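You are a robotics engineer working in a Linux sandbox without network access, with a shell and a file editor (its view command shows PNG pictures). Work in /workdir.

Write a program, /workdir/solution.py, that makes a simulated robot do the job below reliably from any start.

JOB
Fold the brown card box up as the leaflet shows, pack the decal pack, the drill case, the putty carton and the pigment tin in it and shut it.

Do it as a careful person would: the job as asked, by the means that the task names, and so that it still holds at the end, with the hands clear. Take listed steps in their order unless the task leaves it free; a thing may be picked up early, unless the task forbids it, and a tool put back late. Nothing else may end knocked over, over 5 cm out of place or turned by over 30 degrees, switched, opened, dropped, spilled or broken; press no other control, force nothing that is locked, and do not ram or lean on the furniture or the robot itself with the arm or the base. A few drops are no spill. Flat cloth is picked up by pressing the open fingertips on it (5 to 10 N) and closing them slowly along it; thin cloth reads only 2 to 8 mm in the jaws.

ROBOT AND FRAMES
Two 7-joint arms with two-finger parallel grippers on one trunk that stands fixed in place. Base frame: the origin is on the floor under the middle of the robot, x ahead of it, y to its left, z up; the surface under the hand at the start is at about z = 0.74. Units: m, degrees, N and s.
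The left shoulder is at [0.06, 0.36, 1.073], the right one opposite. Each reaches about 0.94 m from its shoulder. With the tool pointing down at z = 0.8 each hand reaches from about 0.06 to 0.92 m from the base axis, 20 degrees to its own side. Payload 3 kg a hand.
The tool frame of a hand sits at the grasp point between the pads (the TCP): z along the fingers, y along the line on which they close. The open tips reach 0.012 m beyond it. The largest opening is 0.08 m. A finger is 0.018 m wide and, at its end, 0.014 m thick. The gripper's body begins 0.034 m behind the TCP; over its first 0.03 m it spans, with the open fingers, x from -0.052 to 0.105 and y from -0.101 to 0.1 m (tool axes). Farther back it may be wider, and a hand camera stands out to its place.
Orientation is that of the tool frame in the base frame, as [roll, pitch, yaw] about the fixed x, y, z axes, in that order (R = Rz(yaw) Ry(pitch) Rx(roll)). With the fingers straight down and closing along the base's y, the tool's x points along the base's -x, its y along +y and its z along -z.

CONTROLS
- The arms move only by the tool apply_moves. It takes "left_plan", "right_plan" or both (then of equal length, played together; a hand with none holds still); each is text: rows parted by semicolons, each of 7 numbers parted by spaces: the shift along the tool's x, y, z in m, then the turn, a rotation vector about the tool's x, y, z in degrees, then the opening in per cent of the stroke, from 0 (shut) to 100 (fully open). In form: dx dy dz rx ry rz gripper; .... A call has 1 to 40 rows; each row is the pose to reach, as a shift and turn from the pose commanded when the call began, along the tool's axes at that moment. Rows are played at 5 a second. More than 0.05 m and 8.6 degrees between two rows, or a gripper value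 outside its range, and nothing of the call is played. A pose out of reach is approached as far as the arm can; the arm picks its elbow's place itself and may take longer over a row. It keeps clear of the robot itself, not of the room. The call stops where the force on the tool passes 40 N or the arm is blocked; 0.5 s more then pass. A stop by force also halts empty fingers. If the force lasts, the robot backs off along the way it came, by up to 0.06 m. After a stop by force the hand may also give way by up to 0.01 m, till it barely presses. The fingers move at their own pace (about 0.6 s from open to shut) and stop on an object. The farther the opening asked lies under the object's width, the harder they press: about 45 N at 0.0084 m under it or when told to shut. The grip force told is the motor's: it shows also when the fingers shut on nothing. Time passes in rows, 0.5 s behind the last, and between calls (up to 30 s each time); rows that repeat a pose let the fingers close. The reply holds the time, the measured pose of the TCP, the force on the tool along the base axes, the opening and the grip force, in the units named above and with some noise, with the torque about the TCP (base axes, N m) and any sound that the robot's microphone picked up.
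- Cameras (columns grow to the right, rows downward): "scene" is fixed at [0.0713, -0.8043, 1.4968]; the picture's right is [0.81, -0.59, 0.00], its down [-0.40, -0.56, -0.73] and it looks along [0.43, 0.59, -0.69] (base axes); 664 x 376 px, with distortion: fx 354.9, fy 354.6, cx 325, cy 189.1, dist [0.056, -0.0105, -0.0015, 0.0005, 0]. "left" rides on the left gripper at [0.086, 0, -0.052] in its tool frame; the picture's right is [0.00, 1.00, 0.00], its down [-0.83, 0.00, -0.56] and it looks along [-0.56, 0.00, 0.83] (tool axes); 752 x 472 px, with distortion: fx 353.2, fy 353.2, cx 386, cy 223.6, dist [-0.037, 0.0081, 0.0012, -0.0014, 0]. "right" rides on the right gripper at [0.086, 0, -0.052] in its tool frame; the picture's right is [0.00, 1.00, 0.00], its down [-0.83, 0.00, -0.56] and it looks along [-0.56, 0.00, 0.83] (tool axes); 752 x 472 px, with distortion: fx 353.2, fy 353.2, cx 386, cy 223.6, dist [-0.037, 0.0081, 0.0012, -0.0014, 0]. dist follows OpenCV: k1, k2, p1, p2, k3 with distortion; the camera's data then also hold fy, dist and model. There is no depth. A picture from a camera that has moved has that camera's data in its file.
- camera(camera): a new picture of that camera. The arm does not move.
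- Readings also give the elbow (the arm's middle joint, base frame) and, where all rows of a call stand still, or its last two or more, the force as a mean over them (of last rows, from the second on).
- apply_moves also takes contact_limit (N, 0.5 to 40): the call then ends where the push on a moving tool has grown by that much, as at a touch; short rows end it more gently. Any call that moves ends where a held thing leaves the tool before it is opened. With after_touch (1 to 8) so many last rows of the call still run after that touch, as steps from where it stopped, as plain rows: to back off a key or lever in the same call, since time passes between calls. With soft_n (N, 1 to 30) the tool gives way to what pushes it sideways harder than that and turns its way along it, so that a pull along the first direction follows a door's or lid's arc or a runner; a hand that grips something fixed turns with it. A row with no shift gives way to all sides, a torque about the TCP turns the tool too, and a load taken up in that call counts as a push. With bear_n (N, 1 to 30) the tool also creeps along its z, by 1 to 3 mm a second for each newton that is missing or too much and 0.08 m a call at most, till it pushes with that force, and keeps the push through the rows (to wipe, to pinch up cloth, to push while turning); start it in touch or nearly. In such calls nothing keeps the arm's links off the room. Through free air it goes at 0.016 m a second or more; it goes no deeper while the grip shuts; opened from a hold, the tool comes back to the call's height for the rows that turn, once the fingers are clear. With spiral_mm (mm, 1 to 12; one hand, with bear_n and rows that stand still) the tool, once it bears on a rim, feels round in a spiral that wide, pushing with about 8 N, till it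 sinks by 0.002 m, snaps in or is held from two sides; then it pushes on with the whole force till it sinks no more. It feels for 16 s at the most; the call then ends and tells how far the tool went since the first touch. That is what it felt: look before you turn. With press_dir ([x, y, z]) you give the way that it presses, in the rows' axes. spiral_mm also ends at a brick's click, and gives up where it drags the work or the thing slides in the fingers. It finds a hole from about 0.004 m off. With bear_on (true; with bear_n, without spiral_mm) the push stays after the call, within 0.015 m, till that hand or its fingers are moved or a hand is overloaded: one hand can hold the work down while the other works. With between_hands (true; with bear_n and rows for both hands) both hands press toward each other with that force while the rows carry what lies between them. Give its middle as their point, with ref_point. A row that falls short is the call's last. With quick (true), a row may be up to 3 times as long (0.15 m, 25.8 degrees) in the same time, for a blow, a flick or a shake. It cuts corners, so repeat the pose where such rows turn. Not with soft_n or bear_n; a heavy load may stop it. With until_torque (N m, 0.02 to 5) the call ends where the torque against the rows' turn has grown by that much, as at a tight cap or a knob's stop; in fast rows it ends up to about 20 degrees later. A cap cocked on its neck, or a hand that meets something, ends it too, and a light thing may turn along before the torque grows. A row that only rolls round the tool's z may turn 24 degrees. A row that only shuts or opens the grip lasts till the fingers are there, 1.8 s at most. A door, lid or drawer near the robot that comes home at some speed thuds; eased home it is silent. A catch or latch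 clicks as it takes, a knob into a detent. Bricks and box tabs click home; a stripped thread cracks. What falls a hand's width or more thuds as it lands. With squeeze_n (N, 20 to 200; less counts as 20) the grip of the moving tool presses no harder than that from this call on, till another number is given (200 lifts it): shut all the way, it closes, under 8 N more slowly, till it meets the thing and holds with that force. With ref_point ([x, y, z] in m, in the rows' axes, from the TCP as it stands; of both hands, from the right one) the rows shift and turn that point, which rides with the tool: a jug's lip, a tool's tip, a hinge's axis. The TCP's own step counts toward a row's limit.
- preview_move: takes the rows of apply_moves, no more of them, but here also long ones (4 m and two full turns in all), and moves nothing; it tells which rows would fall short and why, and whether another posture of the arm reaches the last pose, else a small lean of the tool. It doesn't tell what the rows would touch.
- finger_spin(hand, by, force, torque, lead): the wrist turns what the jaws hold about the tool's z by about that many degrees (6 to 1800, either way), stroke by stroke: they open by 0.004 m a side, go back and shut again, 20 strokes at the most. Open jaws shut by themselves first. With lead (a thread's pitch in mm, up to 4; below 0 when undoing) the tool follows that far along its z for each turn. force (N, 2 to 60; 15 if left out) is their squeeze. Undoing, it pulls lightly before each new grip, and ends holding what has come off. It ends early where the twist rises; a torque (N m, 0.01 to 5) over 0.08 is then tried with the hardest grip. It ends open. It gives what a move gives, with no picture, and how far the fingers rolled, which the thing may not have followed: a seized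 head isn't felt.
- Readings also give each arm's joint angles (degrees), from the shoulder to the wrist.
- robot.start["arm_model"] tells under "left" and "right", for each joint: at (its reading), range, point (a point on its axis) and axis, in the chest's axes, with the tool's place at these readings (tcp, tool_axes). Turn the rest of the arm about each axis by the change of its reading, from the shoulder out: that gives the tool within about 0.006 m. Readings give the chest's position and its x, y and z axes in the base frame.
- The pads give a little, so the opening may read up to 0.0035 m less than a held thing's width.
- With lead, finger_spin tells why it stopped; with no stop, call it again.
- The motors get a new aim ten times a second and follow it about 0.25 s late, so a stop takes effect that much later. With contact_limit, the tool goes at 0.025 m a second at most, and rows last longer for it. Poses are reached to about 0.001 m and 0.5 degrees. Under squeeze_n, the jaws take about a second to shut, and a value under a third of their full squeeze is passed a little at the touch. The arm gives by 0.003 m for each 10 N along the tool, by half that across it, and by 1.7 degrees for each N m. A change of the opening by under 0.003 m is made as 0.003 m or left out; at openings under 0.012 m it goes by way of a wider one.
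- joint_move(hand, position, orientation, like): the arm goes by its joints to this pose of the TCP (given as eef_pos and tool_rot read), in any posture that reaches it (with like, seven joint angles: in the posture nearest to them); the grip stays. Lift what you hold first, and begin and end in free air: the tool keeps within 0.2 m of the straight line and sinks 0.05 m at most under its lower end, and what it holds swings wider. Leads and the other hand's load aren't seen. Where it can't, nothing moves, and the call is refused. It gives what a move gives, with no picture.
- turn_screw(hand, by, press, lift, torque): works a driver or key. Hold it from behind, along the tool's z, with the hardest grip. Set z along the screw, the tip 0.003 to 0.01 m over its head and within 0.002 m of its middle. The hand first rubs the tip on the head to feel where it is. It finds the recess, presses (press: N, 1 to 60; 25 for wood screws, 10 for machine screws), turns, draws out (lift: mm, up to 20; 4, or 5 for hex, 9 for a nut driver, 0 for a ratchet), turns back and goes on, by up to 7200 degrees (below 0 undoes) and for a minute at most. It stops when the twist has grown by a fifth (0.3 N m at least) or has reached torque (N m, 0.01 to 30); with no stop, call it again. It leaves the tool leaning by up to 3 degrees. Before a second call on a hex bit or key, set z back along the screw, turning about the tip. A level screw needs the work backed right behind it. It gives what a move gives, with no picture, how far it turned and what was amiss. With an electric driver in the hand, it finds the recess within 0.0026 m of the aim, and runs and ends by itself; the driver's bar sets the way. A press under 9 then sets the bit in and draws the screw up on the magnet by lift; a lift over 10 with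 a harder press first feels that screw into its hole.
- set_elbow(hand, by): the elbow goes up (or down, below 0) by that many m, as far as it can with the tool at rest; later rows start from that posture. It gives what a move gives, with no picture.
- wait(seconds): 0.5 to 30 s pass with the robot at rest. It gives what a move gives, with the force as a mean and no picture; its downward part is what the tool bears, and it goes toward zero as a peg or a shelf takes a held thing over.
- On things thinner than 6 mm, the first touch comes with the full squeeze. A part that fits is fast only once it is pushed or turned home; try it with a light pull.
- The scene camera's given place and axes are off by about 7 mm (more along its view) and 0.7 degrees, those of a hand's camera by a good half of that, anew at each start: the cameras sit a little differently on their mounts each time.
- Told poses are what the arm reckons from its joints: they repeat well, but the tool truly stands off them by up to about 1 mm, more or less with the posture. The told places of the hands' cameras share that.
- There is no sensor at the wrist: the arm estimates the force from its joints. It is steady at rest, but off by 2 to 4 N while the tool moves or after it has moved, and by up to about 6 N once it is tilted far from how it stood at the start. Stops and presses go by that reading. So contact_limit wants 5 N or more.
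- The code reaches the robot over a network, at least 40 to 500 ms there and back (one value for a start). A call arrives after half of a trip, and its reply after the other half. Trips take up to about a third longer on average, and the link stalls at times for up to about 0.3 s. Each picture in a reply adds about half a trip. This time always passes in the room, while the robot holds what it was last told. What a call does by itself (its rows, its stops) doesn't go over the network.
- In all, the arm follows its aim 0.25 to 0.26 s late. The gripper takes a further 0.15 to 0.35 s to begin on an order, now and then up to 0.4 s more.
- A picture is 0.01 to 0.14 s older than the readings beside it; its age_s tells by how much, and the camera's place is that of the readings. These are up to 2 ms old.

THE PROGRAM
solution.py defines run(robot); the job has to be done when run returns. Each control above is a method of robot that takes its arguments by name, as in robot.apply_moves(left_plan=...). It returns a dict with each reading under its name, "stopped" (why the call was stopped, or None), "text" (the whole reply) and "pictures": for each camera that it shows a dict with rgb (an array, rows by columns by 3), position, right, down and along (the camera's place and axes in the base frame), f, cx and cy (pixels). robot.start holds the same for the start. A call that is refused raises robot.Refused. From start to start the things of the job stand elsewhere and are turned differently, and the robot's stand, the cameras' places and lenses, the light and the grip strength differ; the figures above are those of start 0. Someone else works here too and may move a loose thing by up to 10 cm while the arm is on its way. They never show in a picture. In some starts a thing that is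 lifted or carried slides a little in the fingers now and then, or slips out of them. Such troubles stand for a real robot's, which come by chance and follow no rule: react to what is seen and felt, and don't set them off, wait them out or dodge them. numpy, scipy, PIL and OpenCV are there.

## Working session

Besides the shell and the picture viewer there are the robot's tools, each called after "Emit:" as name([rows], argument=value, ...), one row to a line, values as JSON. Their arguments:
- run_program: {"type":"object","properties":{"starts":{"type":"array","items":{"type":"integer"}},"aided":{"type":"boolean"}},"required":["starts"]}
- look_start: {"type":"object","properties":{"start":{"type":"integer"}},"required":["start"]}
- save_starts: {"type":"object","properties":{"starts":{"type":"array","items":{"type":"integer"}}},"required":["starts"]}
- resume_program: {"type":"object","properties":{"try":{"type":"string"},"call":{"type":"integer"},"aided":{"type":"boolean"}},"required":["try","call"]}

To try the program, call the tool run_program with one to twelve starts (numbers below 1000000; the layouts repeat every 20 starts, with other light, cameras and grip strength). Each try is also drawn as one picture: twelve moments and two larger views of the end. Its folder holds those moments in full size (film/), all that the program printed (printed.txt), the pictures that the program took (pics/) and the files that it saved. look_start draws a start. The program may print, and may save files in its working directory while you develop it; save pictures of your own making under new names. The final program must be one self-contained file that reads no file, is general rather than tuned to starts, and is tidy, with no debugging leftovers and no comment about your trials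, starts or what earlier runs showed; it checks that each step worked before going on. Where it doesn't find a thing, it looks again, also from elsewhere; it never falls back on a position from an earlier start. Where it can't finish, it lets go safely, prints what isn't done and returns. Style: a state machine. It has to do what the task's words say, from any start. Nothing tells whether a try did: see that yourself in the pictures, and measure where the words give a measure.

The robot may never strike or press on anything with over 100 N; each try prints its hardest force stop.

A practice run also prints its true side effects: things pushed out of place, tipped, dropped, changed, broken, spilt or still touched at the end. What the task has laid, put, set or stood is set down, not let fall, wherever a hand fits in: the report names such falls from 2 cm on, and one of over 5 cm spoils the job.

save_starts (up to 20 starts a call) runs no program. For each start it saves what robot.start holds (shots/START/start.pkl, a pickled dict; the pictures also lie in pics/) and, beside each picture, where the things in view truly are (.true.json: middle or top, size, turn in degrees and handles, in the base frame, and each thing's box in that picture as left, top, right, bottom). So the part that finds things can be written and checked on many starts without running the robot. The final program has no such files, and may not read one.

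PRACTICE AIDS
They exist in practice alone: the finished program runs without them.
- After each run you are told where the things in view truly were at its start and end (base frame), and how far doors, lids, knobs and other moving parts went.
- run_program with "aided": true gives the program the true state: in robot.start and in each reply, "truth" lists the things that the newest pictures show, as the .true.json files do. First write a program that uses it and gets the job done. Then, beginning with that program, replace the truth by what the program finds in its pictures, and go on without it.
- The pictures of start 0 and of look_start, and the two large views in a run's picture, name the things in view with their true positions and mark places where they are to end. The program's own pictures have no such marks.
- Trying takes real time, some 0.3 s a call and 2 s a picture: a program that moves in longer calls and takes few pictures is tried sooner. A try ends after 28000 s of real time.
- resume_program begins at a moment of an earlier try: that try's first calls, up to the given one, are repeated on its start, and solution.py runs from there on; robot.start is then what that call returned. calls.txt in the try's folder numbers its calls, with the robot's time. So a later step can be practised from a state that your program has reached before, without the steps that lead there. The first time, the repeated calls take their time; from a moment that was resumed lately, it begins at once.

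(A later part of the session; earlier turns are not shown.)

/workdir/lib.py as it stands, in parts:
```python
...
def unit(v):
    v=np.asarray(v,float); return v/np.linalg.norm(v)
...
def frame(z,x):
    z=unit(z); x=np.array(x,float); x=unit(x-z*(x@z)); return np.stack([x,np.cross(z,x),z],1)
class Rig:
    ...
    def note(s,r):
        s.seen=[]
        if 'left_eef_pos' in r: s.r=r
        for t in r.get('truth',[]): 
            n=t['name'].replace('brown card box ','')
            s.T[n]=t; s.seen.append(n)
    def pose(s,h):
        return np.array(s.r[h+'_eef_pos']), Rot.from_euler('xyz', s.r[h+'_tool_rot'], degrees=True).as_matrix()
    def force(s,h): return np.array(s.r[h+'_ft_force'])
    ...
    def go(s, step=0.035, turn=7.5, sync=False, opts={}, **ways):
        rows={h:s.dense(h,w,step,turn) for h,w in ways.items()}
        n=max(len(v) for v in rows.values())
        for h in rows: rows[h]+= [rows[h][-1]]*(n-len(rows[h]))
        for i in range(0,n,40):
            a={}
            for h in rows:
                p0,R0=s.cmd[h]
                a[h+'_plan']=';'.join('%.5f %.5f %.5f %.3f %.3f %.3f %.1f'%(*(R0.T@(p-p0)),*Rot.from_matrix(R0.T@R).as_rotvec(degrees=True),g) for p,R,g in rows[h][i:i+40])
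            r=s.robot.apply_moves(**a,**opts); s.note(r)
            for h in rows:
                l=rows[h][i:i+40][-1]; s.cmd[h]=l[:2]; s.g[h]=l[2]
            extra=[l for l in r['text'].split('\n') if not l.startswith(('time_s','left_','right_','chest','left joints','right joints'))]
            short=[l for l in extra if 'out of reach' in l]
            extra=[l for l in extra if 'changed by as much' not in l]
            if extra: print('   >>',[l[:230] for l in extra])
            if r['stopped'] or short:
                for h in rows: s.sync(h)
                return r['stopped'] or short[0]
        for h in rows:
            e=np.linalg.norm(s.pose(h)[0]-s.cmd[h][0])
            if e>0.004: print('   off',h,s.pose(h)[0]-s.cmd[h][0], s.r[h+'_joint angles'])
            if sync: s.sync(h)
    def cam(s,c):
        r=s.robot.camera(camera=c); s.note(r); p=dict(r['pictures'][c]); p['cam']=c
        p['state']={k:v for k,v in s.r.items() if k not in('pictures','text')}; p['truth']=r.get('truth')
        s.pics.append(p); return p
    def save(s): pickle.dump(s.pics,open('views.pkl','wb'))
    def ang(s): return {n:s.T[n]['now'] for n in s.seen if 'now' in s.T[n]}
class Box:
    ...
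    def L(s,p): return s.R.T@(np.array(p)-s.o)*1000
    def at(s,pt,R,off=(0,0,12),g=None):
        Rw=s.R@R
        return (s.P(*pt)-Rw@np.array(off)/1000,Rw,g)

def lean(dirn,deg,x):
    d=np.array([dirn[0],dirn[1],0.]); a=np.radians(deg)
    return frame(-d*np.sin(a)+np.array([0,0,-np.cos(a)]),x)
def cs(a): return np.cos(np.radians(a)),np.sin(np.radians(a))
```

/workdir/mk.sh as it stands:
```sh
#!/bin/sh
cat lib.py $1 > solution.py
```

Emit:
run_program(starts=[13], aided=true)

```text
start 13: the program ran to its end; ended at 52 s after 31 calls; force stops 0; side effects: swap box is still touched; picture: runs/006_start13/film.png
truly, at the start (base frame, m): brown card box middle [0.528, -0.108, 0.741], turned -176.0 degrees; decal pack middle [0.511, 0.215, 0.756], turned -90.0 degrees; brown card box inside top [0.528, -0.11, 0.743], turned -176.0 degrees; drill case middle [0.451, 0.171, 0.756], turned -81.0 degrees; putty carton middle [0.58, 0.21, 0.757], turned -83.0 degrees; pigment tin middle [0.391, 0.232, 0.757], turned -86.0 degrees; supplies board middle [0.488, 0.204, 0.744], turned -86.0 degrees; brown card box left side middle [0.646, -0.099, 0.741], turned to -0.0 degrees (shut 90.0, open 0.0); box leaflet middle [0.838, -0.03, 0.873], turned -86.0 degrees; brown card box left back ear middle [0.653, -0.196, 0.741], turned to 0.0 degrees (shut 90.0, open 0.0); brown card box back wall middle [0.536, -0.206, 0.741], turned to -0.0 degrees (shut 90.0, open 0.0); brown card box left front ear middle [0.638, -0.001, 0.741], turned to -0.0 degrees (shut 90.0, open 0.0); brown card box left lid wing middle [0.65, -0.293, 0.741], turned to 0.0 degrees (shut 90.0, open 0.0); brown card box inner wall middle [0.516, 0.049, 0.741], turned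 to -0.0 degrees (shut 90.0, open 0.0); brown card box front wall middle [0.52, -0.01, 0.741], turned to -0.0 degrees (shut 90.0, open 0.0); brown card box lid middle [0.543, -0.299, 0.741], turned to 0.0 degrees (shut 90.0, open 0.0)
truly, at the end (base frame, m): brown card box middle [0.529, -0.108, 0.741], turned -175.0 degrees; decal pack middle [0.511, 0.215, 0.756], turned -90.0 degrees; brown card box inside top [0.53, -0.11, 0.743], turned -175.0 degrees; drill case middle [0.451, 0.171, 0.756], turned -81.0 degrees; putty carton middle [0.58, 0.21, 0.757], turned -83.0 degrees; pigment tin middle [0.391, 0.232, 0.757], turned -86.0 degrees; brown card box front wall middle [0.521, -0.011, 0.741], turned to 0.0 degrees (shut 90.0, open 0.0); brown card box right back ear middle [0.42, -0.215, 0.742], turned to -0.0 degrees (shut 90.0, open 0.0); brown card box right side middle [0.412, -0.118, 0.742], turned to 1.3 degrees (shut 90.0, open 0.0); brown card box wall top middle [0.519, 0.019, 0.742], turned to -0.0 degrees (shut 90.0, open 0.0); brown card box left front ear middle [0.639, -0.002, 0.742], turned to 0.0 degrees (shut 90.0, open 0.0); brown card box left side middle [0.647, -0.099, 0.741], turned to 0.0 degrees (shut 90.0, open 0.0); brown card box inner wall middle [0.517, 0.049, 0.742], turned to -0.0 degrees (shut 90.0, open 0.0); brown card box right lid wing middle [0.439, -0.311, 0.742], turned to 0.0 degrees (shut 90.0, open 0.0); brown card box back wall middle [0.537, -0.206, 0.741], turned to 0.0 degrees (shut 90.0, open 0.0); brown card box right front ear middle [0.404, -0.021, 0.742], turned to 0.0 degrees (shut 90.0, open 0.0)
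truly, parts that move: brown card box left side turns from 90 (shut) to 0 (open) degrees: -0 at the start, -0 to -0 on the way, 0 at the end; brown card box left back ear turns from 90 (shut) to 0 (open) degrees: 0 at the start, 0 to 0 on the way, 0 at the end; brown card box back wall turns from 90 (shut) to 0 (open) degrees: -0 at the start, -0 to -0 on the way, 0 at the end; brown card box left front ear turns from 90 (shut) to 0 (open) degrees: -0 at the start, -0 to -0 on the way, 0 at the end; brown card box left lid wing turns from 90 (shut) to 0 (open) degrees: 0 at the start, 0 to 0 on the way, 0 at the end; brown card box inner wall turns from 90 (shut) to 0 (open) degrees: -0 at the start, -0 to -0 on the way, -0 at the end; brown card box front wall turns from 90 (shut) to 0 (open) degrees: -0 at the start, -0 to -0 on the way, 0 at the end; brown card box lid turns from 90 (shut) to 0 (open) degrees: 0 at the start, 0 to 0 on the way, 0 at the end
5.3   0.5] F [-2.6  0.6 -0.3] Fl [ 3.4 -0.7 13.5] {} [0. 0. 1.] -176.0
in [154.9  54.5   0.7] F [-2.2  0.3 -0.4] Fl [ 3.3 -0.7 13.3] {} [0. 0. 1.] -176.0
in [153.3  55.1   0.6] F [ 3.9  2.5 16.9] Fl [ 2.  -0.1 11.8] {} [0. 0. 1.] -176.0
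in [152.2  54.8   0.6] F [-1.3  0.3  0. ] Fl [ 3.  -0.8 12.9] {} [0. 0. 1.] -176.0
in [151.7  55.    0.6] F [0.4 1.1 0.3] Fl [ 2.3 -0.7 12.5] {} [-1.  0.  1.] -175.0
arc 5 [151.2  55.    4.5] F [0.2 0.2 0.3] Fl [ 1.2 -0.1 11.9] {'right side': 1.4} [-1.  0.  1.] -175.0
arc 10 [150.4  55.3   9.7] F [-2.5 -0.6  0.3] Fl [ 1.9 -0.7 13.1] {'right side': 1.4} [-1.  0.  1.] -175.0
arc 15 [149.6  54.7  13. ] F [-1.9 -0.1 -0.2] Fl [ 1.5 -0.7 12.6] {'right side': 1.4} [-1.  0.  1.] -175.0
arc 20 [147.6  54.9  17.5] F [-2.4 -0.2 -0.6] Fl [ 1.1 -0.2 11.9] {'right side': 1.4} [-1.  0.  1.] -175.0
arc 25 [146.8  54.7  21.8] F [-3.1  0.5 -1.1] Fl [ 0.7  0.3 11.6] {'right side': 1.4} [-1.  0.  1.] -175.0
arc 30 [144.   55.2  25.5] F [-2.7  0.2  0.3] Fl [ 1.4 -0.4 12.3] {'right side': 1.4} [-1.  0.  1.] -175.0
arc 35 [142.1  55.5  29.3] F [-3.  -0.2 -1.1] Fl [ 1.2 -0.2 12.2] {'right side': 1.4} [-1.  0.  1.] -175.0
arc 40 [139.2  54.6  32.3] F [-2.3 -0.9  0.3] Fl [ 1.3 -0.1 12.6] {'right side': 1.4} [-1.  0.  1.] -175.0
arc 45 [136.3  54.9  36.5] F [-2.4 -1.3  0.1] Fl [ 0.8  0.2 11.9] {'right side': 1.4} [-1.  0.  1.] -175.0
push [118.9  54.6  37.9] F [-2.   0.9  0.7] Fl [ 1.1  0.  12.5] {'right side': 1.4} [-1.  0.  1.] -175.0
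push [102.2  54.8  37.4] F [-2.3  0.1  1.3] Fl [ 0.9  0.1 11.9] {'right side': 1.3} [-1.  0.  1.] -175.0
rel [150.   55.1  37.2] F [-1.1 -0.   0.1] Fl [ 1.  0. 12.] {'right side': 1.3} [-1.  0.  1.] -175.0
wait [150.1  55.   37.3] F [-1.2  0.1  0. ] Fl [ 0.9  0.1 12.1] {'right side': 1.3} [-1.  0.  1.] -175.0
push [89.3 54.9 29.2] F [-3.2 -0.8 -0.3] Fl [ 1.2 -0.2 12.5] {'right side': 1.3} [-1.  0.  1.] -175.0
rel [140.1  54.8  29.8] F [-2.5 -0.2 -1.2] Fl [ 0.6  0.2 11.7] {'right side': 1.3} [-1.  0.  1.] -175.0
push [79.4 54.6 29.2] F [-2.7 -0.2  0.8] Fl [ 0.9  0.2 12.4] {'right side': 1.3} [-1.  0.  1.] -175.0
rel [139.6  55.   29.5] F [-1.2 -0.5 -0.5] Fl [ 0.7  0.3 12.3] {'right side': 1.3} [-1.  0.  1.] -175.0
push [69.5 55.1 29.5] F [-2.6  0.2  0.3] Fl [ 0.5  0.4 12.2] {'right side': 1.3} [-1.  0.  1.] -175.0
rel [139.8  55.   30. ] F [-2.1 -0.4  1.9] Fl [ 0.4  0.4 11.7] {'right side': 1.3} [-1.  0.  1.] -175.0
end [139.8  55.   30. ] F [-2.1 -0.4  1.9] Fl [ 0.4  0.4 11.7] {'right side': 1.3} [-1.  0.  1.] -175.0
```

```bash
cd /workdir; head -12 runs/006_start13/printed.txt | cut -c1-260
```

```text
   off left [0.0003 0.0003 0.0057] [16.4, 45.7, 23.4, 108.7, 81.2, 17.8, 46.5]
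hold [-30.3 -48.6   8.7] F [ 3.3 -0.9 13.1] Fl [ 3.3 -0.9 13.1] {} [0. 0. 1.] -176.0
up [159.8  55.3   0.5] F [-2.6  0.6 -0.3] Fl [ 3.4 -0.7 13.5] {} [0. 0. 1.] -176.0
in [154.9  54.5   0.7] F [-2.2  0.3 -0.4] Fl [ 3.3 -0.7 13.3] {} [0. 0. 1.] -176.0
in [153.3  55.1   0.6] F [ 3.9  2.5 16.9] Fl [ 2.  -0.1 11.8] {} [0. 0. 1.] -176.0
in [152.2  54.8   0.6] F [-1.3  0.3  0. ] Fl [ 3.  -0.8 12.9] {} [0. 0. 1.] -176.0
in [151.7  55.    0.6] F [0.4 1.1 0.3] Fl [ 2.3 -0.7 12.5] {} [-1.  0.  1.] -175.0
arc 5 [151.2  55.    4.5] F [0.2 0.2 0.3] Fl [ 1.2 -0.1 11.9] {'right side': 1.4} [-1.  0.  1.] -175.0
arc 10 [150.4  55.3   9.7] F [-2.5 -0.6  0.3] Fl [ 1.9 -0.7 13.1] {'right side': 1.4} [-1.  0.  1.] -175.0
arc 15 [149.6  54.7  13. ] F [-1.9 -0.1 -0.2] Fl [ 1.5 -0.7 12.6] {'right side': 1.4} [-1.  0.  1.] -175.0
arc 20 [147.6  54.9  17.5] F [-2.4 -0.2 -0.6] Fl [ 1.1 -0.2 11.9] {'right side': 1.4} [-1.  0.  1.] -175.0
arc 25 [146.8  54.7  21.8] F [-3.1  0.5 -1.1] Fl [ 0.7  0.3 11.6] {'right side': 1.4} [-1.  0.  1.] -175.0
```

```bash
cd /workdir; cat >> lib.py <<'EOF'
def mkst(g,B):
    def st(tag,hs=('right','left')):
        b=g.T['brown card box']; o=tag
        for h in hs:
            p,R=g.pose(h); o+=' %s %s F%s'%(h[0],B.L(p+R@[0,0,0.012]).round(1),(B.R.T@g.force(h)).round(1))
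        print(o,{k.replace('right','R').replace('left','L'):v for k,v in g.ang().items() if abs(v)>0.4},B.L(b['centre']).round(0),b['yaw'],b['tilt'] or '')
    return st
EOF
cat > e2.py <<'EOF'
def run(robot):
    g=Rig(robot); t=g.T['brown card box']; B=Box(t['centre'],t['yaw']); st=mkst(g,B)
    RL=lean(unit((-0.4,-1)),40,(0.4,1,0)); RR=frame((0,0,-1),(1,0,0))
    Y=20
    g.go(left=[B.at((-70,Y,120),RL,g=0)],right=[B.at((160,Y,200),RR,g=0)],sync=True)
    g.go(left=[B.at((-70,Y,8),RL,(-9,0,12))],right=[B.at((160,Y,8),RR)],sync=True)
    g.cam('right')
    g.go(left=[B.at((-70,Y,-7),RL,(-9,0,12))],step=0.002); st('hold')
    g.go(right=[B.at((160,Y,0.9),RR)]); st('up')
    for x in (153,151.5,150):
        g.go(right=[B.at((x,Y,0.9),RR)]); st('in')
    r=49.5
    arc=lambda a: B.at((91.5+r*cs(a)[0]+9,Y,0.9+r*cs(a)[1]),RR)
    g.go(right=[arc(a) for a in range(4,21,4)]); st('arc20')
    g.go(right=[arc(a) for a in range(24,49,4)]); st('arc48')
    g.cam('right')
    for x in (110,93):
        g.go(right=[B.at((x+9,Y,38),RR)],step=0.005); st('push')
    g.go(right=[B.at((150,Y,38),RR)],step=0.005); st('rel')
    g.note(robot.wait(seconds=5)); st('wait')
    for x in (80,70,60):
        g.go(right=[B.at((x+9,Y,30),RR)],step=0.005); st('push')
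        g.go(right=[B.at((140,Y,30),RR)],step=0.005); st('rel')
    g.cam('right'); g.cam('scene'); st('end')
    g.save()
EOF
./mk.sh e2.py
```

```text
(no output)
```

Emit:
run_program(starts=[13], aided=true)

```text
start 13: the program ran to its end; ended at 48 s after 23 calls; force stops 0; side effects: swap box is still touched; picture: runs/007_start13/film.png
truly, at the start (base frame, m): brown card box middle [0.528, -0.108, 0.741], turned -176.0 degrees; decal pack middle [0.511, 0.215, 0.756], turned -90.0 degrees; brown card box inside top [0.528, -0.11, 0.743], turned -176.0 degrees; drill case middle [0.451, 0.171, 0.756], turned -81.0 degrees; putty carton middle [0.58, 0.21, 0.757], turned -83.0 degrees; pigment tin middle [0.391, 0.232, 0.757], turned -86.0 degrees; supplies board middle [0.488, 0.204, 0.744], turned -86.0 degrees; brown card box left side middle [0.646, -0.099, 0.741], turned to -0.0 degrees (shut 90.0, open 0.0); box leaflet middle [0.838, -0.03, 0.873], turned -86.0 degrees; brown card box left back ear middle [0.653, -0.196, 0.741], turned to 0.0 degrees (shut 90.0, open 0.0); brown card box back wall middle [0.536, -0.206, 0.741], turned to -0.0 degrees (shut 90.0, open 0.0); brown card box left front ear middle [0.638, -0.001, 0.741], turned to -0.0 degrees (shut 90.0, open 0.0); brown card box left lid wing middle [0.65, -0.293, 0.741], turned to 0.0 degrees (shut 90.0, open 0.0); brown card box inner wall middle [0.516, 0.049, 0.741], turned to -0.0 degrees (shut 90.0, open 0.0); brown card box front wall middle [0.52, -0.01, 0.741], turned to -0.0 degrees (shut 90.0, open 0.0); brown card box lid middle [0.543, -0.299, 0.741], turned to 0.0 degrees (shut 90.0, open 0.0)
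truly, at the end (base frame, m): brown card box middle [0.529, -0.108, 0.741], turned -176.0 degrees; decal pack middle [0.511, 0.215, 0.756], turned -90.0 degrees; brown card box inside top [0.529, -0.11, 0.743], turned -176.0 degrees; drill case middle [0.451, 0.171, 0.756], turned -81.0 degrees; putty carton middle [0.58, 0.21, 0.757], turned -83.0 degrees; pigment tin middle [0.391, 0.232, 0.757], turned -86.0 degrees; brown card box right side middle [0.411, -0.117, 0.742], turned to 1.2 degrees (shut 90.0, open 0.0); brown card box left side middle [0.647, -0.099, 0.741], turned to 0.1 degrees (shut 90.0, open 0.0); brown card box right back ear middle [0.419, -0.215, 0.742], turned to 0.0 degrees (shut 90.0, open 0.0); brown card box left back ear middle [0.655, -0.196, 0.742], turned to 0.1 degrees (shut 90.0, open 0.0); brown card box back wall middle [0.537, -0.206, 0.741], turned to 0.1 degrees (shut 90.0, open 0.0); brown card box right front ear middle [0.404, -0.02, 0.742], turned to -0.0 degrees (shut 90.0, open 0.0); brown card box left front ear middle [0.639, -0.002, 0.742], turned to -0.0 degrees (shut 90.0, open 0.0); brown card box front wall middle [0.522, -0.01, 0.742], turned to -0.0 degrees (shut 90.0, open 0.0); brown card box wall top middle [0.519, 0.02, 0.742], turned to -0.0 degrees (shut 90.0, open 0.0); brown card box left lid wing middle [0.651, -0.294, 0.741], turned to 0.0 degrees (shut 90.0, open 0.0)
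truly, parts that move: brown card box left side turns from 90 (shut) to 0 (open) degrees: -0 at the start, -0 to 0.1 on the way, 0.1 at the end; brown card box left back ear turns from 90 (shut) to 0 (open) degrees: 0 at the start, 0 to 0.1 on the way, 0.1 at the end; brown card box back wall turns from 90 (shut) to 0 (open) degrees: -0 at the start, -0 to 0.1 on the way, 0.1 at the end; brown card box left front ear turns from 90 (shut) to 0 (open) degrees: -0 at the start, -0 to -0 on the way, -0 at the end; brown card box left lid wing turns from 90 (shut) to 0 (open) degrees: 0 at the start, 0 to 0 on the way, 0 at the end; brown card box inner wall turns from 90 (shut) to 0 (open) degrees: -0 at the start, -0 to -0 on the way, -0 at the end; brown card box front wall turns from 90 (shut) to 0 (open) degrees: -0 at the start, -0 to -0 on the way, -0 at the end; brown card box lid turns from 90 (shut) to 0 (open) degrees: 0 at the start, 0 to 0 on the way, 0 at the end
   off left [ 0.0006 -0.0002  0.0097] [21.8, 56.8, 18.4, 86.7, 43.6, 35.6, 67.5]
hold r [160.3  19.5   8.3] F[-3.1  1.1  0.1] l [-68.1  26.7   8.5] F[ 3.7 -2.  17.8] {} [0. 0. 1.] -176.0 
up r [159.8  19.9   1.2] F[-2.6 -0.6  0.3] l [-68.1  26.7   8.5] F[ 3.9 -2.2 18. ] {} [0. 0. 1.] -176.0 
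in r [153.7  20.1   0.8] F[-2.6 -1.   0.6] l [-68.1  26.7   8.5] F[ 3.8 -2.  17.8] {} [0. 0. 1.] -176.0 
in r [152.8  20.    1. ] F[-0.9 -0.3  0.7] l [-68.2  26.7   8.5] F[ 3.4 -1.6 17.6] {} [0. 0. 1.] -176.0 
in r [151.8  20.3   0.9] F[ 1.5 -1.3  0.8] l [-69.1  26.8   8.4] F[ 1.2 -0.1 17.3] {} [-1.  0.  1.] -176.0 
arc20 r [147.4  20.4  17.9] F[-3.6  0.9  1.1] l [-69.2  26.8   8.4] F[ 1.   0.  16.5] {'R side': 1.2} [-1.  0.  1.] -176.0 
arc48 r [134.   19.9  37.7] F[-3.3 -1.7  0.8] l [-69.2  26.9   8.4] F[ 1.4 -0.4 17.3] {'R side': 1.2} [-1.  0.  1.] -176.0 
push r [118.9  20.2  38. ] F[-2.4 -0.5  0.1] l [-69.2  26.9   8.4] F[ 1.3 -0.1 16.9] {'R side': 1.2} [-1.  0.  1.] -176.0 
push r [102.3  20.3  37.9] F[-3.   0.2 -1.1] l [-69.2  26.9   8.4] F[ 1.2 -0.4 17. ] {'R side': 1.2} [-1.  0.  1.] -176.0 
rel r [150.1  20.4  37.5] F[-2.8 -0.3 -0.1] l [-69.2  26.9   8.4] F[ 1.1  0.1 17. ] {'R side': 1.2} [-1.  0.  1.] -176.0 
wait r [150.4  20.3  37.7] F[-2.8 -0.2  0.2] l [-69.3  26.9   8.4] F[ 0.9  0.2 16.6] {'R side': 1.2} [-1.  0.  1.] -176.0 
push r [89.  20.5 29.9] F[-2.  -0.2  0.6] l [-69.3  26.9   8.4] F[ 0.9  0.  16.5] {'R side': 1.2} [-1.  0.  1.] -176.0 
rel r [139.9  20.6  30. ] F[-2.1 -1.1  1. ] l [-69.3  26.9   8.4] F[ 0.8  0.3 16.6] {'R side': 1.2} [-1.  0.  1.] -176.0 
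push r [78.9 20.1 29.8] F[-2.7  0.9  0.4] l [-69.3  26.9   8.4] F[ 1.  -0.1 16.9] {'R side': 1.2} [-1.  0.  1.] -176.0 
rel r [140.2  20.8  29.7] F[-2.   0.5 -0.9] l [-69.3  26.9   8.4] F[ 0.7  0.3 16.3] {'R side': 1.2} [-1.  0.  1.] -176.0 
push r [68.8 20.6 29.6] F[-2.1 -1.7  0.6] l [-69.3  26.9   8.4] F[ 1.   0.2 16.9] {'R side': 1.2} [-1.  0.  1.] -176.0 
rel r [140.1  20.4  29.9] F[-3.4  0.2  0.3] l [-69.3  26.9   8.4] F[ 0.4  0.7 16.2] {'R side': 1.2} [-1.  0.  1.] -176.0 
end r [140.1  20.4  29.9] F[-3.4  0.2  0.3] l [-69.3  26.9   8.4] F[ 0.4  0.7 16.2] {'R side': 1.2} [-1.  0.  1.] -176.0
```

```bash
cd /workdir; cat > e2.py <<'EOF'
def run(robot):
    g=Rig(robot); t=g.T['brown card box']; B=Box(t['centre'],t['yaw']); st=mkst(g,B)
    RL=lean(unit((-0.4,-1)),40,(0.4,1,0)); RR=frame((0,0,-1),(1,0,0))
    Y=20
    g.go(left=[B.at((-70,Y,120),RL,g=0)],right=[B.at((160,Y,200),RR,g=0)],sync=True)
    g.go(left=[B.at((-70,Y,8),RL,(-9,0,12))],right=[B.at((160,Y,8),RR)],sync=True)
    g.cam('right')
    g.go(left=[B.at((-70,Y,-9),RL,(-9,0,12))],step=0.002)
    g.go(right=[B.at((160,Y,0.5),RR)]); st('up')
    for x in (150,146,142):
        g.go(right=[B.at((x,Y,0.5),RR)],step=0.002); st('in')
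    r=53
    arc=lambda a: B.at((91.5+r*cs(a)[0]+9-11.5,Y,0.5+r*cs(a)[1]),RR)
    for a in (1,2,4,6,9,12,16,20,30,40):
        g.go(right=[arc(a)],step=0.002); st('arc%d'%a,['right'])
    g.cam('right')
    g.go(right=[B.at((93+9,Y,38),RR)],step=0.005); st('push',['right'])
    g.go(right=[B.at((150,Y,38),RR)],step=0.005); st('rel',['right'])
    g.note(robot.wait(seconds=5)); st('wait',['right'])
    for x in (80,70,60):
        g.go(right=[B.at((x+9,Y,30),RR)],step=0.005); st('push',['right'])
        g.go(right=[B.at((140,Y,30),RR)],step=0.005); st('rel',['right'])
    g.cam('right'); st('end')
    g.save()
EOF
./mk.sh e2.py
```

```text
(no output)
```

Emit:
run_program(starts=[13], aided=true)

```text
start 13: the program ran to its end; ended at 55 s after 29 calls; force stops 0; side effects: swap box is still touched; picture: runs/008_start13/film.png
truly, at the start (base frame, m): brown card box middle [0.528, -0.108, 0.741], turned -176.0 degrees; decal pack middle [0.511, 0.215, 0.756], turned -90.0 degrees; brown card box inside top [0.528, -0.11, 0.743], turned -176.0 degrees; drill case middle [0.451, 0.171, 0.756], turned -81.0 degrees; putty carton middle [0.58, 0.21, 0.757], turned -83.0 degrees; pigment tin middle [0.391, 0.232, 0.757], turned -86.0 degrees; supplies board middle [0.488, 0.204, 0.744], turned -86.0 degrees; brown card box left side middle [0.646, -0.099, 0.741], turned to -0.0 degrees (shut 90.0, open 0.0); box leaflet middle [0.838, -0.03, 0.873], turned -86.0 degrees; brown card box left back ear middle [0.653, -0.196, 0.741], turned to 0.0 degrees (shut 90.0, open 0.0); brown card box back wall middle [0.536, -0.206, 0.741], turned to -0.0 degrees (shut 90.0, open 0.0); brown card box left front ear middle [0.638, -0.001,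 0.741], turned to -0.0 degrees (shut 90.0, open 0.0); brown card box left lid wing middle [0.65, -0.293, 0.741], turned to 0.0 degrees (shut 90.0, open 0.0); brown card box inner wall middle [0.516, 0.049, 0.741], turned to -0.0 degrees (shut 90.0, open 0.0); brown card box front wall middle [0.52, -0.01, 0.741], turned to -0.0 degrees (shut 90.0, open 0.0); brown card box lid middle [0.543, -0.299, 0.741], turned to 0.0 degrees (shut 90.0, open 0.0)
truly, at the end (base frame, m): brown card box middle [0.533, -0.108, 0.741], turned -175.0 degrees; decal pack middle [0.511, 0.215, 0.756], turned -90.0 degrees; brown card box inside top [0.533, -0.11, 0.743], turned -175.0 degrees; drill case middle [0.451, 0.171, 0.756], turned -81.0 degrees; putty carton middle [0.58, 0.21, 0.757], turned -83.0 degrees; pigment tin middle [0.391, 0.232, 0.757], turned -86.0 degrees; brown card box right side middle [0.415, -0.117, 0.742], turned to 0.6 degrees (shut 90.0, open 0.0); brown card box left side middle [0.651, -0.099, 0.742], turned to 0.1 degrees (shut 90.0, open 0.0); brown card box left back ear middle [0.658, -0.196, 0.742], turned to 0.1 degrees (shut 90.0, open 0.0); brown card box right back ear middle [0.423, -0.215, 0.742], turned to 0.1 degrees (shut 90.0, open 0.0); brown card box back wall middle [0.541, -0.206, 0.741], turned to 0.1 degrees (shut 90.0, open 0.0); brown card box right front ear middle [0.408, -0.02, 0.742], turned to -0.0 degrees (shut 90.0, open 0.0); brown card box left front ear middle [0.643, -0.001, 0.742], turned to -0.0 degrees (shut 90.0, open 0.0); brown card box front wall middle [0.525, -0.01, 0.742], turned to 0.0 degrees (shut 90.0, open 0.0); brown card box wall top middle [0.523, 0.02, 0.742], turned to -0.0 degrees (shut 90.0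, open 0.0); brown card box left lid wing middle [0.655, -0.293, 0.742], turned to 0.0 degrees (shut 90.0, open 0.0)
truly, parts that move: brown card box left side turns from 90 (shut) to 0 (open) degrees: -0 at the start, -0 to 0.1 on the way, 0.1 at the end; brown card box left back ear turns from 90 (shut) to 0 (open) degrees: 0 at the start, 0 to 0.1 on the way, 0.1 at the end; brown card box back wall turns from 90 (shut) to 0 (open) degrees: -0 at the start, -0 to 0.1 on the way, 0.1 at the end; brown card box left front ear turns from 90 (shut) to 0 (open) degrees: -0 at the start, -0 to -0 on the way, -0 at the end; brown card box left lid wing turns from 90 (shut) to 0 (open) degrees: 0 at the start, 0 to 0 on the way, 0 at the end; brown card box inner wall turns from 90 (shut) to 0 (open) degrees: -0 at the start, -0 to -0 on the way, -0 at the end; brown card box front wall turns from 90 (shut) to 0 (open) degrees: -0 at the start, -0 to -0 on the way, 0 at the end; brown card box lid turns from 90 (shut) to 0 (open) degrees: 0 at the start, 0 to 0 on the way, 0 at the end
76.0 
in r [152.1  19.7   0.7] F[ 1.3 -0.9  0.7] l [-68.6  27.6   8.5] F[ 3.4  0.3 21.7] {} [-1.  1.  1.] -175.0 
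   off right [-0.0041  0.0001  0.0003] [27.4, 21.7, 3.8, 154.0, -14.6, 4.9, 41.6]
in r [150.1  19.6   0.8] F[ 8.  -0.1  3. ] l [-70.6  27.9   8.7] F[-1.8  2.4 21.7] {} [-3.  0.  1.] -176.0 
   off right [-0.0055  0.0002  0.    ] [26.9, 21.9, 4.2, 153.5, -14.5, 5.3, 41.2]
in r [147.6  19.5   0.5] F[11.5 -1.7  3.9] l [-72.6  27.5   8.7] F[-5.9  4.2 19.9] {} [-5.  0.  1.] -175.0 
   off right [-0.0054  0.0003 -0.0008] [26.9, 21.8, 4.2, 153.5, -14.5, 5.4, 41.2]
arc1 r [147.5  19.4   0.6] F[10.9 -0.7  1.9] {} [-5.  0.  1.] -175.0 
   off right [-0.0054  0.0003 -0.0013] [26.8, 21.7, 4.3, 153.5, -14.4, 5.5, 41.1]
arc2 r [147.4  19.4   1. ] F[10.2 -1.   0.1] {'R side': 0.5} [-5.  0.  1.] -175.0 
   off right [-0.0054  0.0002 -0.0021] [26.6, 21.5, 4.5, 153.6, -14.3, 5.8, 41.0]
arc4 r [147.3  19.4   2.1] F[ 9.9 -1.2  0.2] {'R side': 2.0} [-5.  0.  1.] -175.0 
   off right [-0.0052  0.0001 -0.0012] [26.2, 20.9, 4.9, 153.7, -14.2, 6.2, 40.9]
arc6 r [147.   19.5   4.8] F[ 9.  -1.3  0.1] {'R side': 4.7} [-6.  0.  1.] -175.0 
arc9 r [141.4  19.    9.3] F[-2.5 -0.5  2.1] {'R side': 0.6} [-6.  0.  1.] -175.0 
arc12 r [141.3  19.6  11.2] F[-2.7 -0.8  0.6] {'R side': 0.6} [-6.  0.  1.] -175.0 
arc16 r [140.4  19.7  15.2] F[-2.6  0.5 -0.6] {'R side': 0.6} [-6.  0.  1.] -175.0 
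arc20 r [139.1  19.6  19.2] F[-2.3  0.4 -0.5] {'R side': 0.6} [-6.  0.  1.] -175.0 
arc30 r [135.   19.7  27.8] F[-2.3  0.7 -0.8] {'R side': 0.6} [-5.  0.  1.] -175.0 
arc40 r [130.2  19.6  34.4] F[-1.6  0.8  0.8] {'R side': 0.6} [-5.  0.  1.] -175.0 
push r [102.1  19.   38. ] F[-1.5  0.5  0.1] {'R side': 0.6} [-5.  0.  1.] -175.0 
rel r [150.5  19.1  38.4] F[-1.4  0.2 -0.2] {'R side': 0.6} [-5.  0.  1.] -175.0 
wait r [150.4  19.2  38.2] F[-1.3 -0.1 -0.1] {'R side': 0.6} [-5.  0.  1.] -175.0 
push r [88.9 19.3 30.9] F[-1.5 -0.4 -1.5] {'R side': 0.6} [-5.  0.  1.] -175.0 
rel r [140.5  19.5  30.6] F[-2.9  0.5  0.2] {'R side': 0.6} [-5.  0.  1.] -175.0 
push r [78.9 19.  30.4] F[-0.6  0.1  0.7] {'R side': 0.6} [-5.  0.  1.] -175.0 
rel r [140.4  19.2  30.9] F[-3.1  0.   0.7] {'R side': 0.6} [-5.  0.  1.] -175.0 
push r [69.7 19.2 30. ] F[-1.5  1.1 -0.3] {'R side': 0.6} [-5.  0.  1.] -175.0 
rel r [140.4  19.5  30.5] F[-3.2 -0.3  1. ] {'R side': 0.6} [-5.  0.  1.] -175.0 
end r [140.4  19.5  30.5] F[-3.2 -0.3  1. ] l [-72.3  27.4   8.7] F[-4.7  3.6 20.4] {'R side': 0.6} [-5.  0.  1.] -175.0
```

```bash
cd /workdir; cat > e3.py <<'EOF'
def run(robot):
    g=Rig(robot); t=g.T['brown card box']; B=Box(t['centre'],t['yaw']); st=mkst(g,B)
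    RL=lean(unit((-0.4,-1)),40,(0.4,1,0)); RR=frame((0,0,-1),(1,0,0))
    Y=20
    g.go(left=[B.at((-70,Y,120),RL,g=0)],right=[B.at((160,Y,200),RR,g=0)],sync=True)
    g.go(left=[B.at((-70,Y,8),RL,(-9,0,12))],right=[B.at((160,Y,8),RR)],sync=True)
    g.cam('right')
    g.go(left=[B.at((-70,Y,-9),RL,(-9,0,12))],step=0.002)
    def trial(name,R,off,grip,z0,pre,da):
        sx=B.L(g.T['brown card box']['centre'])[0]
        g.go(right=[B.at((152+sx,Y,30),R,off,grip)]); g.go(right=[B.at((152+sx,Y,z0+3),R,off),B.at((150+sx,Y,z0),R,off)],step=0.01)
        f0=B.R.T@g.force('right')
        arc=lambda a: B.at((91.5+sx+53*cs(a)[0]-pre,Y,z0+53*cs(a)[1]),R,off)
        g.go(right=[arc(0)],step=0.003); p,Rm=g.pose('right'); o='%s pre %d da %d: %s F%s'%(name,pre,da,B.L(p+Rm@np.array(off)/1000).round(1),(B.R.T@g.force('right')-f0).round(1))
        for a0,a1 in((0,12),(12,24)):
            g.go(right=[arc(a) for a in range(a0+da,a1+1,da)]); o+=' -> %.1f F%s'%(g.T['right side']['now'],(B.R.T@g.force('right')-f0).round(1))
        g.go(right=[B.at((160+sx,Y,24),R,off)],step=0.005); a=g.T['right side']['now']; o+=' rest %.1f'%a
        if a>1.5:
            g.go(right=[B.at((160+sx,Y,60),R,off),B.at((130+sx,Y,60),RR,(0,0,12),0)]); g.go(right=[B.at((135+sx,Y,2),RR)],step=0.01); g.go(right=[B.at((135+sx,Y,30),RR)])
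            o+=' flat %.1f'%g.T['right side']['now']
        print(o)
    for pre,da in((6,2),(10,6)):
        trial('side0',RR,(-9,0,12),0,0.2,pre,da)
        trial('side-4',lean((1,0),4,(1,0,0)),(9,0,12),0,0.2,pre-18,da)
        trial('side+8',lean((-1,0),8,(1,0,0)),(-9,0,12),0,0.2,pre,da)
    for pre,da in((6,2),(10,6)):
        trial('outer0',frame((0,0,-1),(0,1,0)),(0,-14,12),0,0.2,pre,da)
        trial('pad',lean((1,0),3,(0,1,0)),(0,40,12),100,0.9,pre,da)
    g.cam('right')
    g.save()
EOF
sed -i "s/if e>0.004: print/if e>0.02: print/" lib.py; ./mk.sh e3.py
```

```text
(no output)
```

Emit:
run_program(starts=[13], aided=true)

```text
start 13: the program ran to its end; ended at 100 s after 65 calls; force stops 5, the hardest at 40 N; side effects: swap box is still touched; picture: runs/009_start13/film.png
truly, at the start (base frame, m): brown card box middle [0.528, -0.108, 0.741], turned -176.0 degrees; decal pack middle [0.511, 0.215, 0.756], turned -90.0 degrees; brown card box inside top [0.528, -0.11, 0.743], turned -176.0 degrees; drill case middle [0.451, 0.171, 0.756], turned -81.0 degrees; putty carton middle [0.58, 0.21, 0.757], turned -83.0 degrees; pigment tin middle [0.391, 0.232, 0.757], turned -86.0 degrees; supplies board middle [0.488, 0.204, 0.744], turned -86.0 degrees; brown card box left side middle [0.646, -0.099, 0.741], turned to -0.0 degrees (shut 90.0, open 0.0); box leaflet middle [0.838, -0.03, 0.873], turned -86.0 degrees; brown card box left back ear middle [0.653, -0.196, 0.741], turned to 0.0 degrees (shut 90.0, open 0.0); brown card box back wall middle [0.536, -0.206, 0.741], turned to -0.0 degrees (shut 90.0, open 0.0); brown card box left front ear middle [0.638, -0.001, 0.741], turned to -0.0 degrees (shut 90.0,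 open 0.0); brown card box left lid wing middle [0.65, -0.293, 0.741], turned to 0.0 degrees (shut 90.0, open 0.0); brown card box inner wall middle [0.516, 0.049, 0.741], turned to -0.0 degrees (shut 90.0, open 0.0); brown card box front wall middle [0.52, -0.01, 0.741], turned to -0.0 degrees (shut 90.0, open 0.0); brown card box lid middle [0.543, -0.299, 0.741], turned to 0.0 degrees (shut 90.0, open 0.0)
truly, at the end (base frame, m): brown card box middle [0.581, -0.108, 0.741], turned -177.0 degrees; decal pack middle [0.511, 0.215, 0.756], turned -90.0 degrees; brown card box inside top [0.581, -0.11, 0.743], turned -177.0 degrees; drill case middle [0.451, 0.171, 0.756], turned -81.0 degrees; putty carton middle [0.58, 0.21, 0.757], turned -83.0 degrees; pigment tin middle [0.391, 0.232, 0.757], turned -86.0 degrees; brown card box right side middle [0.463, -0.114, 0.742], turned to 0.3 degrees (shut 90.0, open 0.0); brown card box back wall middle [0.585, -0.206, 0.741], turned to -0.0 degrees (shut 90.0, open 0.0); brown card box right back ear middle [0.467, -0.211, 0.742], turned to 0.5 degrees (shut 90.0, open 0.0); brown card box left side middle [0.699, -0.102, 0.742], turned to 1.1 degrees (shut 90.0, open 0.0); brown card box front wall middle [0.576, -0.01, 0.742], turned to 0.0 degrees (shut 90.0, open 0.0); brown card box right front ear middle [0.458, -0.016, 0.742], turned to 0.1 degrees (shut 90.0, open 0.0); brown card box left back ear middle [0.703, -0.2, 0.742], turned to 0.1 degrees (shut 90.0, open 0.0); brown card box wall top middle [0.575, 0.02, 0.742], turned to -0.0 degrees (shut 90.0, open 0.0); brown card box left front ear middle [0.694, -0.005, 0.742], turned to 0.0 degrees (shut 90.0, open 0.0); brown card box inner wall middle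 [0.573, 0.049, 0.742], turned to -0.0 degrees (shut 90.0, open 0.0)
truly, parts that move: brown card box left side turns from 90 (shut) to 0 (open) degrees: -0 at the start, -0 to 2.6 on the way, 1.1 at the end; brown card box left back ear turns from 90 (shut) to 0 (open) degrees: 0 at the start, 0 to 0.1 on the way, 0.1 at the end; brown card box back wall turns from 90 (shut) to 0 (open) degrees: -0 at the start, -0 to 0.8 on the way, -0 at the end; brown card box left front ear turns from 90 (shut) to 0 (open) degrees: -0 at the start, -0 to -0 on the way, 0 at the end; brown card box left lid wing turns from 90 (shut) to 0 (open) degrees: 0 at the start, 0 to 0 on the way, 0 at the end; brown card box inner wall turns from 90 (shut) to 0 (open) degrees: -0 at the start, -0 to -0 on the way, -0 at the end; brown card box front wall turns from 90 (shut) to 0 (open) degrees: -0 at the start, -0 to -0 on the way, 0 at the end; brown card box lid turns from 90 (shut) to 0 (open) degrees: 0 at the start, 0 to 0 on the way, -0 at the end
F[ -1.9  -1.1 -10.2] rest -0.0
   >> ['stops so far: 2, the hardest at 40 N']
   >> ['stops so far: 2, the hardest at 40 N']
   >> ['stops so far: 3, the hardest at 40 N', 'stopped in row 2 (right hand): the force on the tool passed its limit at 40 N (the readings are from after the stop); the commanded pose is now the measured one']
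   >> ['stops so far: 3, the hardest at 40 N']
   >> ['stops so far: 3, the hardest at 40 N']
   >> ['stops so far: 3, the hardest at 40 N']
side+8 pre 10 da 6: [136.4  19.6   0.3] F[-0.4 -0.8 -0.7] -> -0.0 F[-0.2 -0.6 -2.2] -> -0.0 F[ 0.4 -0.3 -1.3] rest 0.0
   >> ['stops so far: 3, the hardest at 40 N']
   >> ['stops so far: 3, the hardest at 40 N']
   >> ['stops so far: 3, the hardest at 40 N']
   >> ['stops so far: 3, the hardest at 40 N']
   >> ['stops so far: 3, the hardest at 40 N']
   >> ['stops so far: 3, the hardest at 40 N']
outer0 pre 6 da 2: [121.9  19.4   0.4] F[ 1.  -1.6 -1.3] -> 0.1 F[ 0.5 -2.5 -2.8] -> 0.1 F[-1.  -0.6 -1.9] rest 0.1
   >> ['stops so far: 3, the hardest at 40 N']
   >> ['stops so far: 3, the hardest at 40 N']
   >> ['stops so far: 3, the hardest at 40 N']
   >> ['stops so far: 3, the hardest at 40 N']
   >> ['stops so far: 3, the hardest at 40 N']
   >> ['stops so far: 3, the hardest at 40 N']
pad pre 6 da 2: [115.2  20.5   0.9] F[ 0.5 -0.2  1.4] -> 0.1 F[ 0.8 -0.2 -0.6] -> 0.1 F[ 0.1 -0.7 -0.2] rest 0.1
   >> ['stops so far: 3, the hardest at 40 N']
   >> ['stops so far: 4, the hardest at 40 N', 'stopped in row 4 (right hand): the force on the tool passed its limit at 40 N (the readings are from after the stop); the commanded pose is now the measured one']
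   >> ['stops so far: 5, the hardest at 40 N', 'stopped in row 6 (right hand): the force on the tool passed its limit at 40 N (the readings are from after the stop); the commanded pose is now the measured one']
   >> ['stops so far: 5, the hardest at 40 N']
   >> ['stops so far: 5, the hardest at 40 N']
   >> ['stops so far: 5, the hardest at 40 N']
outer0 pre 10 da 6: [109.2  20.4   0.6] F[2.5 1.6 0.3] -> 4.3 F[ 4.5  1.9 -0.1] -> 9.3 F[7.  0.7 0.1] rest 0.4
   >> ['stops so far: 5, the hardest at 40 N']
   >> ['stops so far: 5, the hardest at 40 N']
   >> ['stops so far: 5, the hardest at 40 N']
   >> ['stops so far: 5, the hardest at 40 N']
   >> ['stops so far: 5, the hardest at 40 N']
   >> ['stops so far: 5, the hardest at 40 N']
pad pre 10 da 6: [92.9 20.5  1.1] F[1.4 0.6 0.7] -> 0.3 F[-0.  -0.3 -3. ] -> 0.3 F[ 0.3 -0.5 -3.6] rest 0.3
```

```bash
cd /workdir; grep -v "stops so far: ., the hardest at 40 N'\]" runs/009_start13/printed.txt | cut -c1-200 | head -12
```

```text
side0 pre 6 da 2: [142.   19.5   0.5] F[8.4 0.5 2.4] -> 1.0 F[-1.3  0.7  1.2] -> 1.0 F[-1.5 -1.1  0.6] rest 1.0
side-4 pre -12 da 2: [153.   19.    2.3] F[-4.4 -0.2 -1.7] -> -0.0 F[-2.  -1.4 -5.3] -> -0.0 F[-1.4 -0.6 -6. ] rest -0.0
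side+8 pre 6 da 2: [140.5  18.9   0.4] F[10.7  0.1  3.7] -> 10.0 F[ 7.7  0.4 -1.9] -> -0.0 F[-0.8  1.1  0.8] rest -0.0
   >> ['stops so far: 1, the hardest at 40 N', 'stopped in row 4 (right hand): the force on the tool passed its limit at 40 N (the readings are from after the stop); the commanded pose is now the meas
   >> ['stops so far: 2, the hardest at 40 N', 'stopped in row 6 (right hand): the force on the tool passed its limit at 40 N (the readings are from after the stop); the commanded pose is now the meas
side0 pre 10 da 6: [134.8  19.6   0.7] F[0.2 0.6 1.6] -> 0.3 F[-1.8  0.5  1.6] -> 0.3 F[-1.6  0.5  0.9] rest 0.3
side-4 pre -8 da 6: [137.2  19.6   2.6] F[-5.2 -2.2 -2.4] -> -0.1 F[ -3.   -2.7 -10.3] -> -0.0 F[ -1.9  -1.1 -10.2] rest -0.0
   >> ['stops so far: 3, the hardest at 40 N', 'stopped in row 2 (right hand): the force on the tool passed its limit at 40 N (the readings are from after the stop); the commanded pose is now the meas
side+8 pre 10 da 6: [136.4  19.6   0.3] F[-0.4 -0.8 -0.7] -> -0.0 F[-0.2 -0.6 -2.2] -> -0.0 F[ 0.4 -0.3 -1.3] rest 0.0
outer0 pre 6 da 2: [121.9  19.4   0.4] F[ 1.  -1.6 -1.3] -> 0.1 F[ 0.5 -2.5 -2.8] -> 0.1 F[-1.  -0.6 -1.9] rest 0.1
pad pre 6 da 2: [115.2  20.5   0.9] F[ 0.5 -0.2  1.4] -> 0.1 F[ 0.8 -0.2 -0.6] -> 0.1 F[ 0.1 -0.7 -0.2] rest 0.1
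   >> ['stops so far: 4, the hardest at 40 N', 'stopped in row 4 (right hand): the force on the tool passed its limit at 40 N (the readings are from after the stop); the commanded pose is now the meas
```

```bash
cd /workdir; sed -i "s/if 'changed by as much' not in l\]/if 'changed by as much' not in l and 'stops so far' not in l]/" lib.py; cat > e3.py <<'EOF'
def run(robot):
    g=Rig(robot); t=g.T['brown card box']; B=Box(t['centre'],t['yaw']); st=mkst(g,B)
    RL=lean(unit((-0.4,-1)),40,(0.4,1,0)); RR=frame((0,0,-1),(1,0,0))
    Y=20
    g.go(left=[B.at((-70,Y,120),RL,g=0)],right=[B.at((160,Y,200),RR,g=0)],sync=True)
    g.go(left=[B.at((-70,Y,8),RL,(-9,0,12))],right=[B.at((160,Y,28),RR)],sync=True)
    g.cam('right')
    g.go(left=[B.at((-70,Y,-11),RL,(-9,0,12))],step=0.0015)
    def trial(name,R,off,grip,z0,pre):
        sx=B.L(g.T['brown card box']['centre'])[0]
        g.go(right=[B.at((152+sx,Y,30),R,off,grip),B.at((152+sx,Y,6),R,off)]); g.go(right=[B.at((150+sx,Y,z0),R,off)],step=0.0012)
        f0=B.R.T@g.force('right')
        arc=lambda a: B.at((91.5+sx+53*cs(a)[0]-pre,Y,z0+53*cs(a)[1]),R,off)
        def s():
            p,Rm=g.pose('right'); return '%s a%.1f F%s b%d;'%(B.L(p+Rm@np.array(off)/1000).round(1)[[0,2]],g.T['right side']['now'],(B.R.T@g.force('right')-f0).round(1)[[0,2]],round(B.L(g.T['brown card box']['centre'])[0]))
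        o=name+' '+s()
        g.go(right=[arc(0)],step=0.002); o+=s()
        for a in (4,8,12,16,22,30):
            g.go(right=[arc(a)],step=0.0015); o+=s()
            if g.T['right side']['now']<a/3: break
        g.go(right=[B.at((170+sx,Y,30),R,off)],step=0.005); a=g.T['right side']['now']; o+=' rest %.1f'%a
        print(o)
        return a>5
    RP=lean((1,0),2.5,(0,1,0))
    if not trial('pad',RP,(0,-40 if RP[0,1]<0 else 40,12),100,1.0,12):
      if not trial('outer+8',lean((-1,0),8,(0,1,0)),(0,-14,12),0,0.6,12):
        trial('side+15',lean((-1,0),15,(1,0,0)),(-9,0,12),0,0.6,12)
    g.cam('right')
    g.save()
EOF
./mk.sh e3.py
```

```text
(no output)
```

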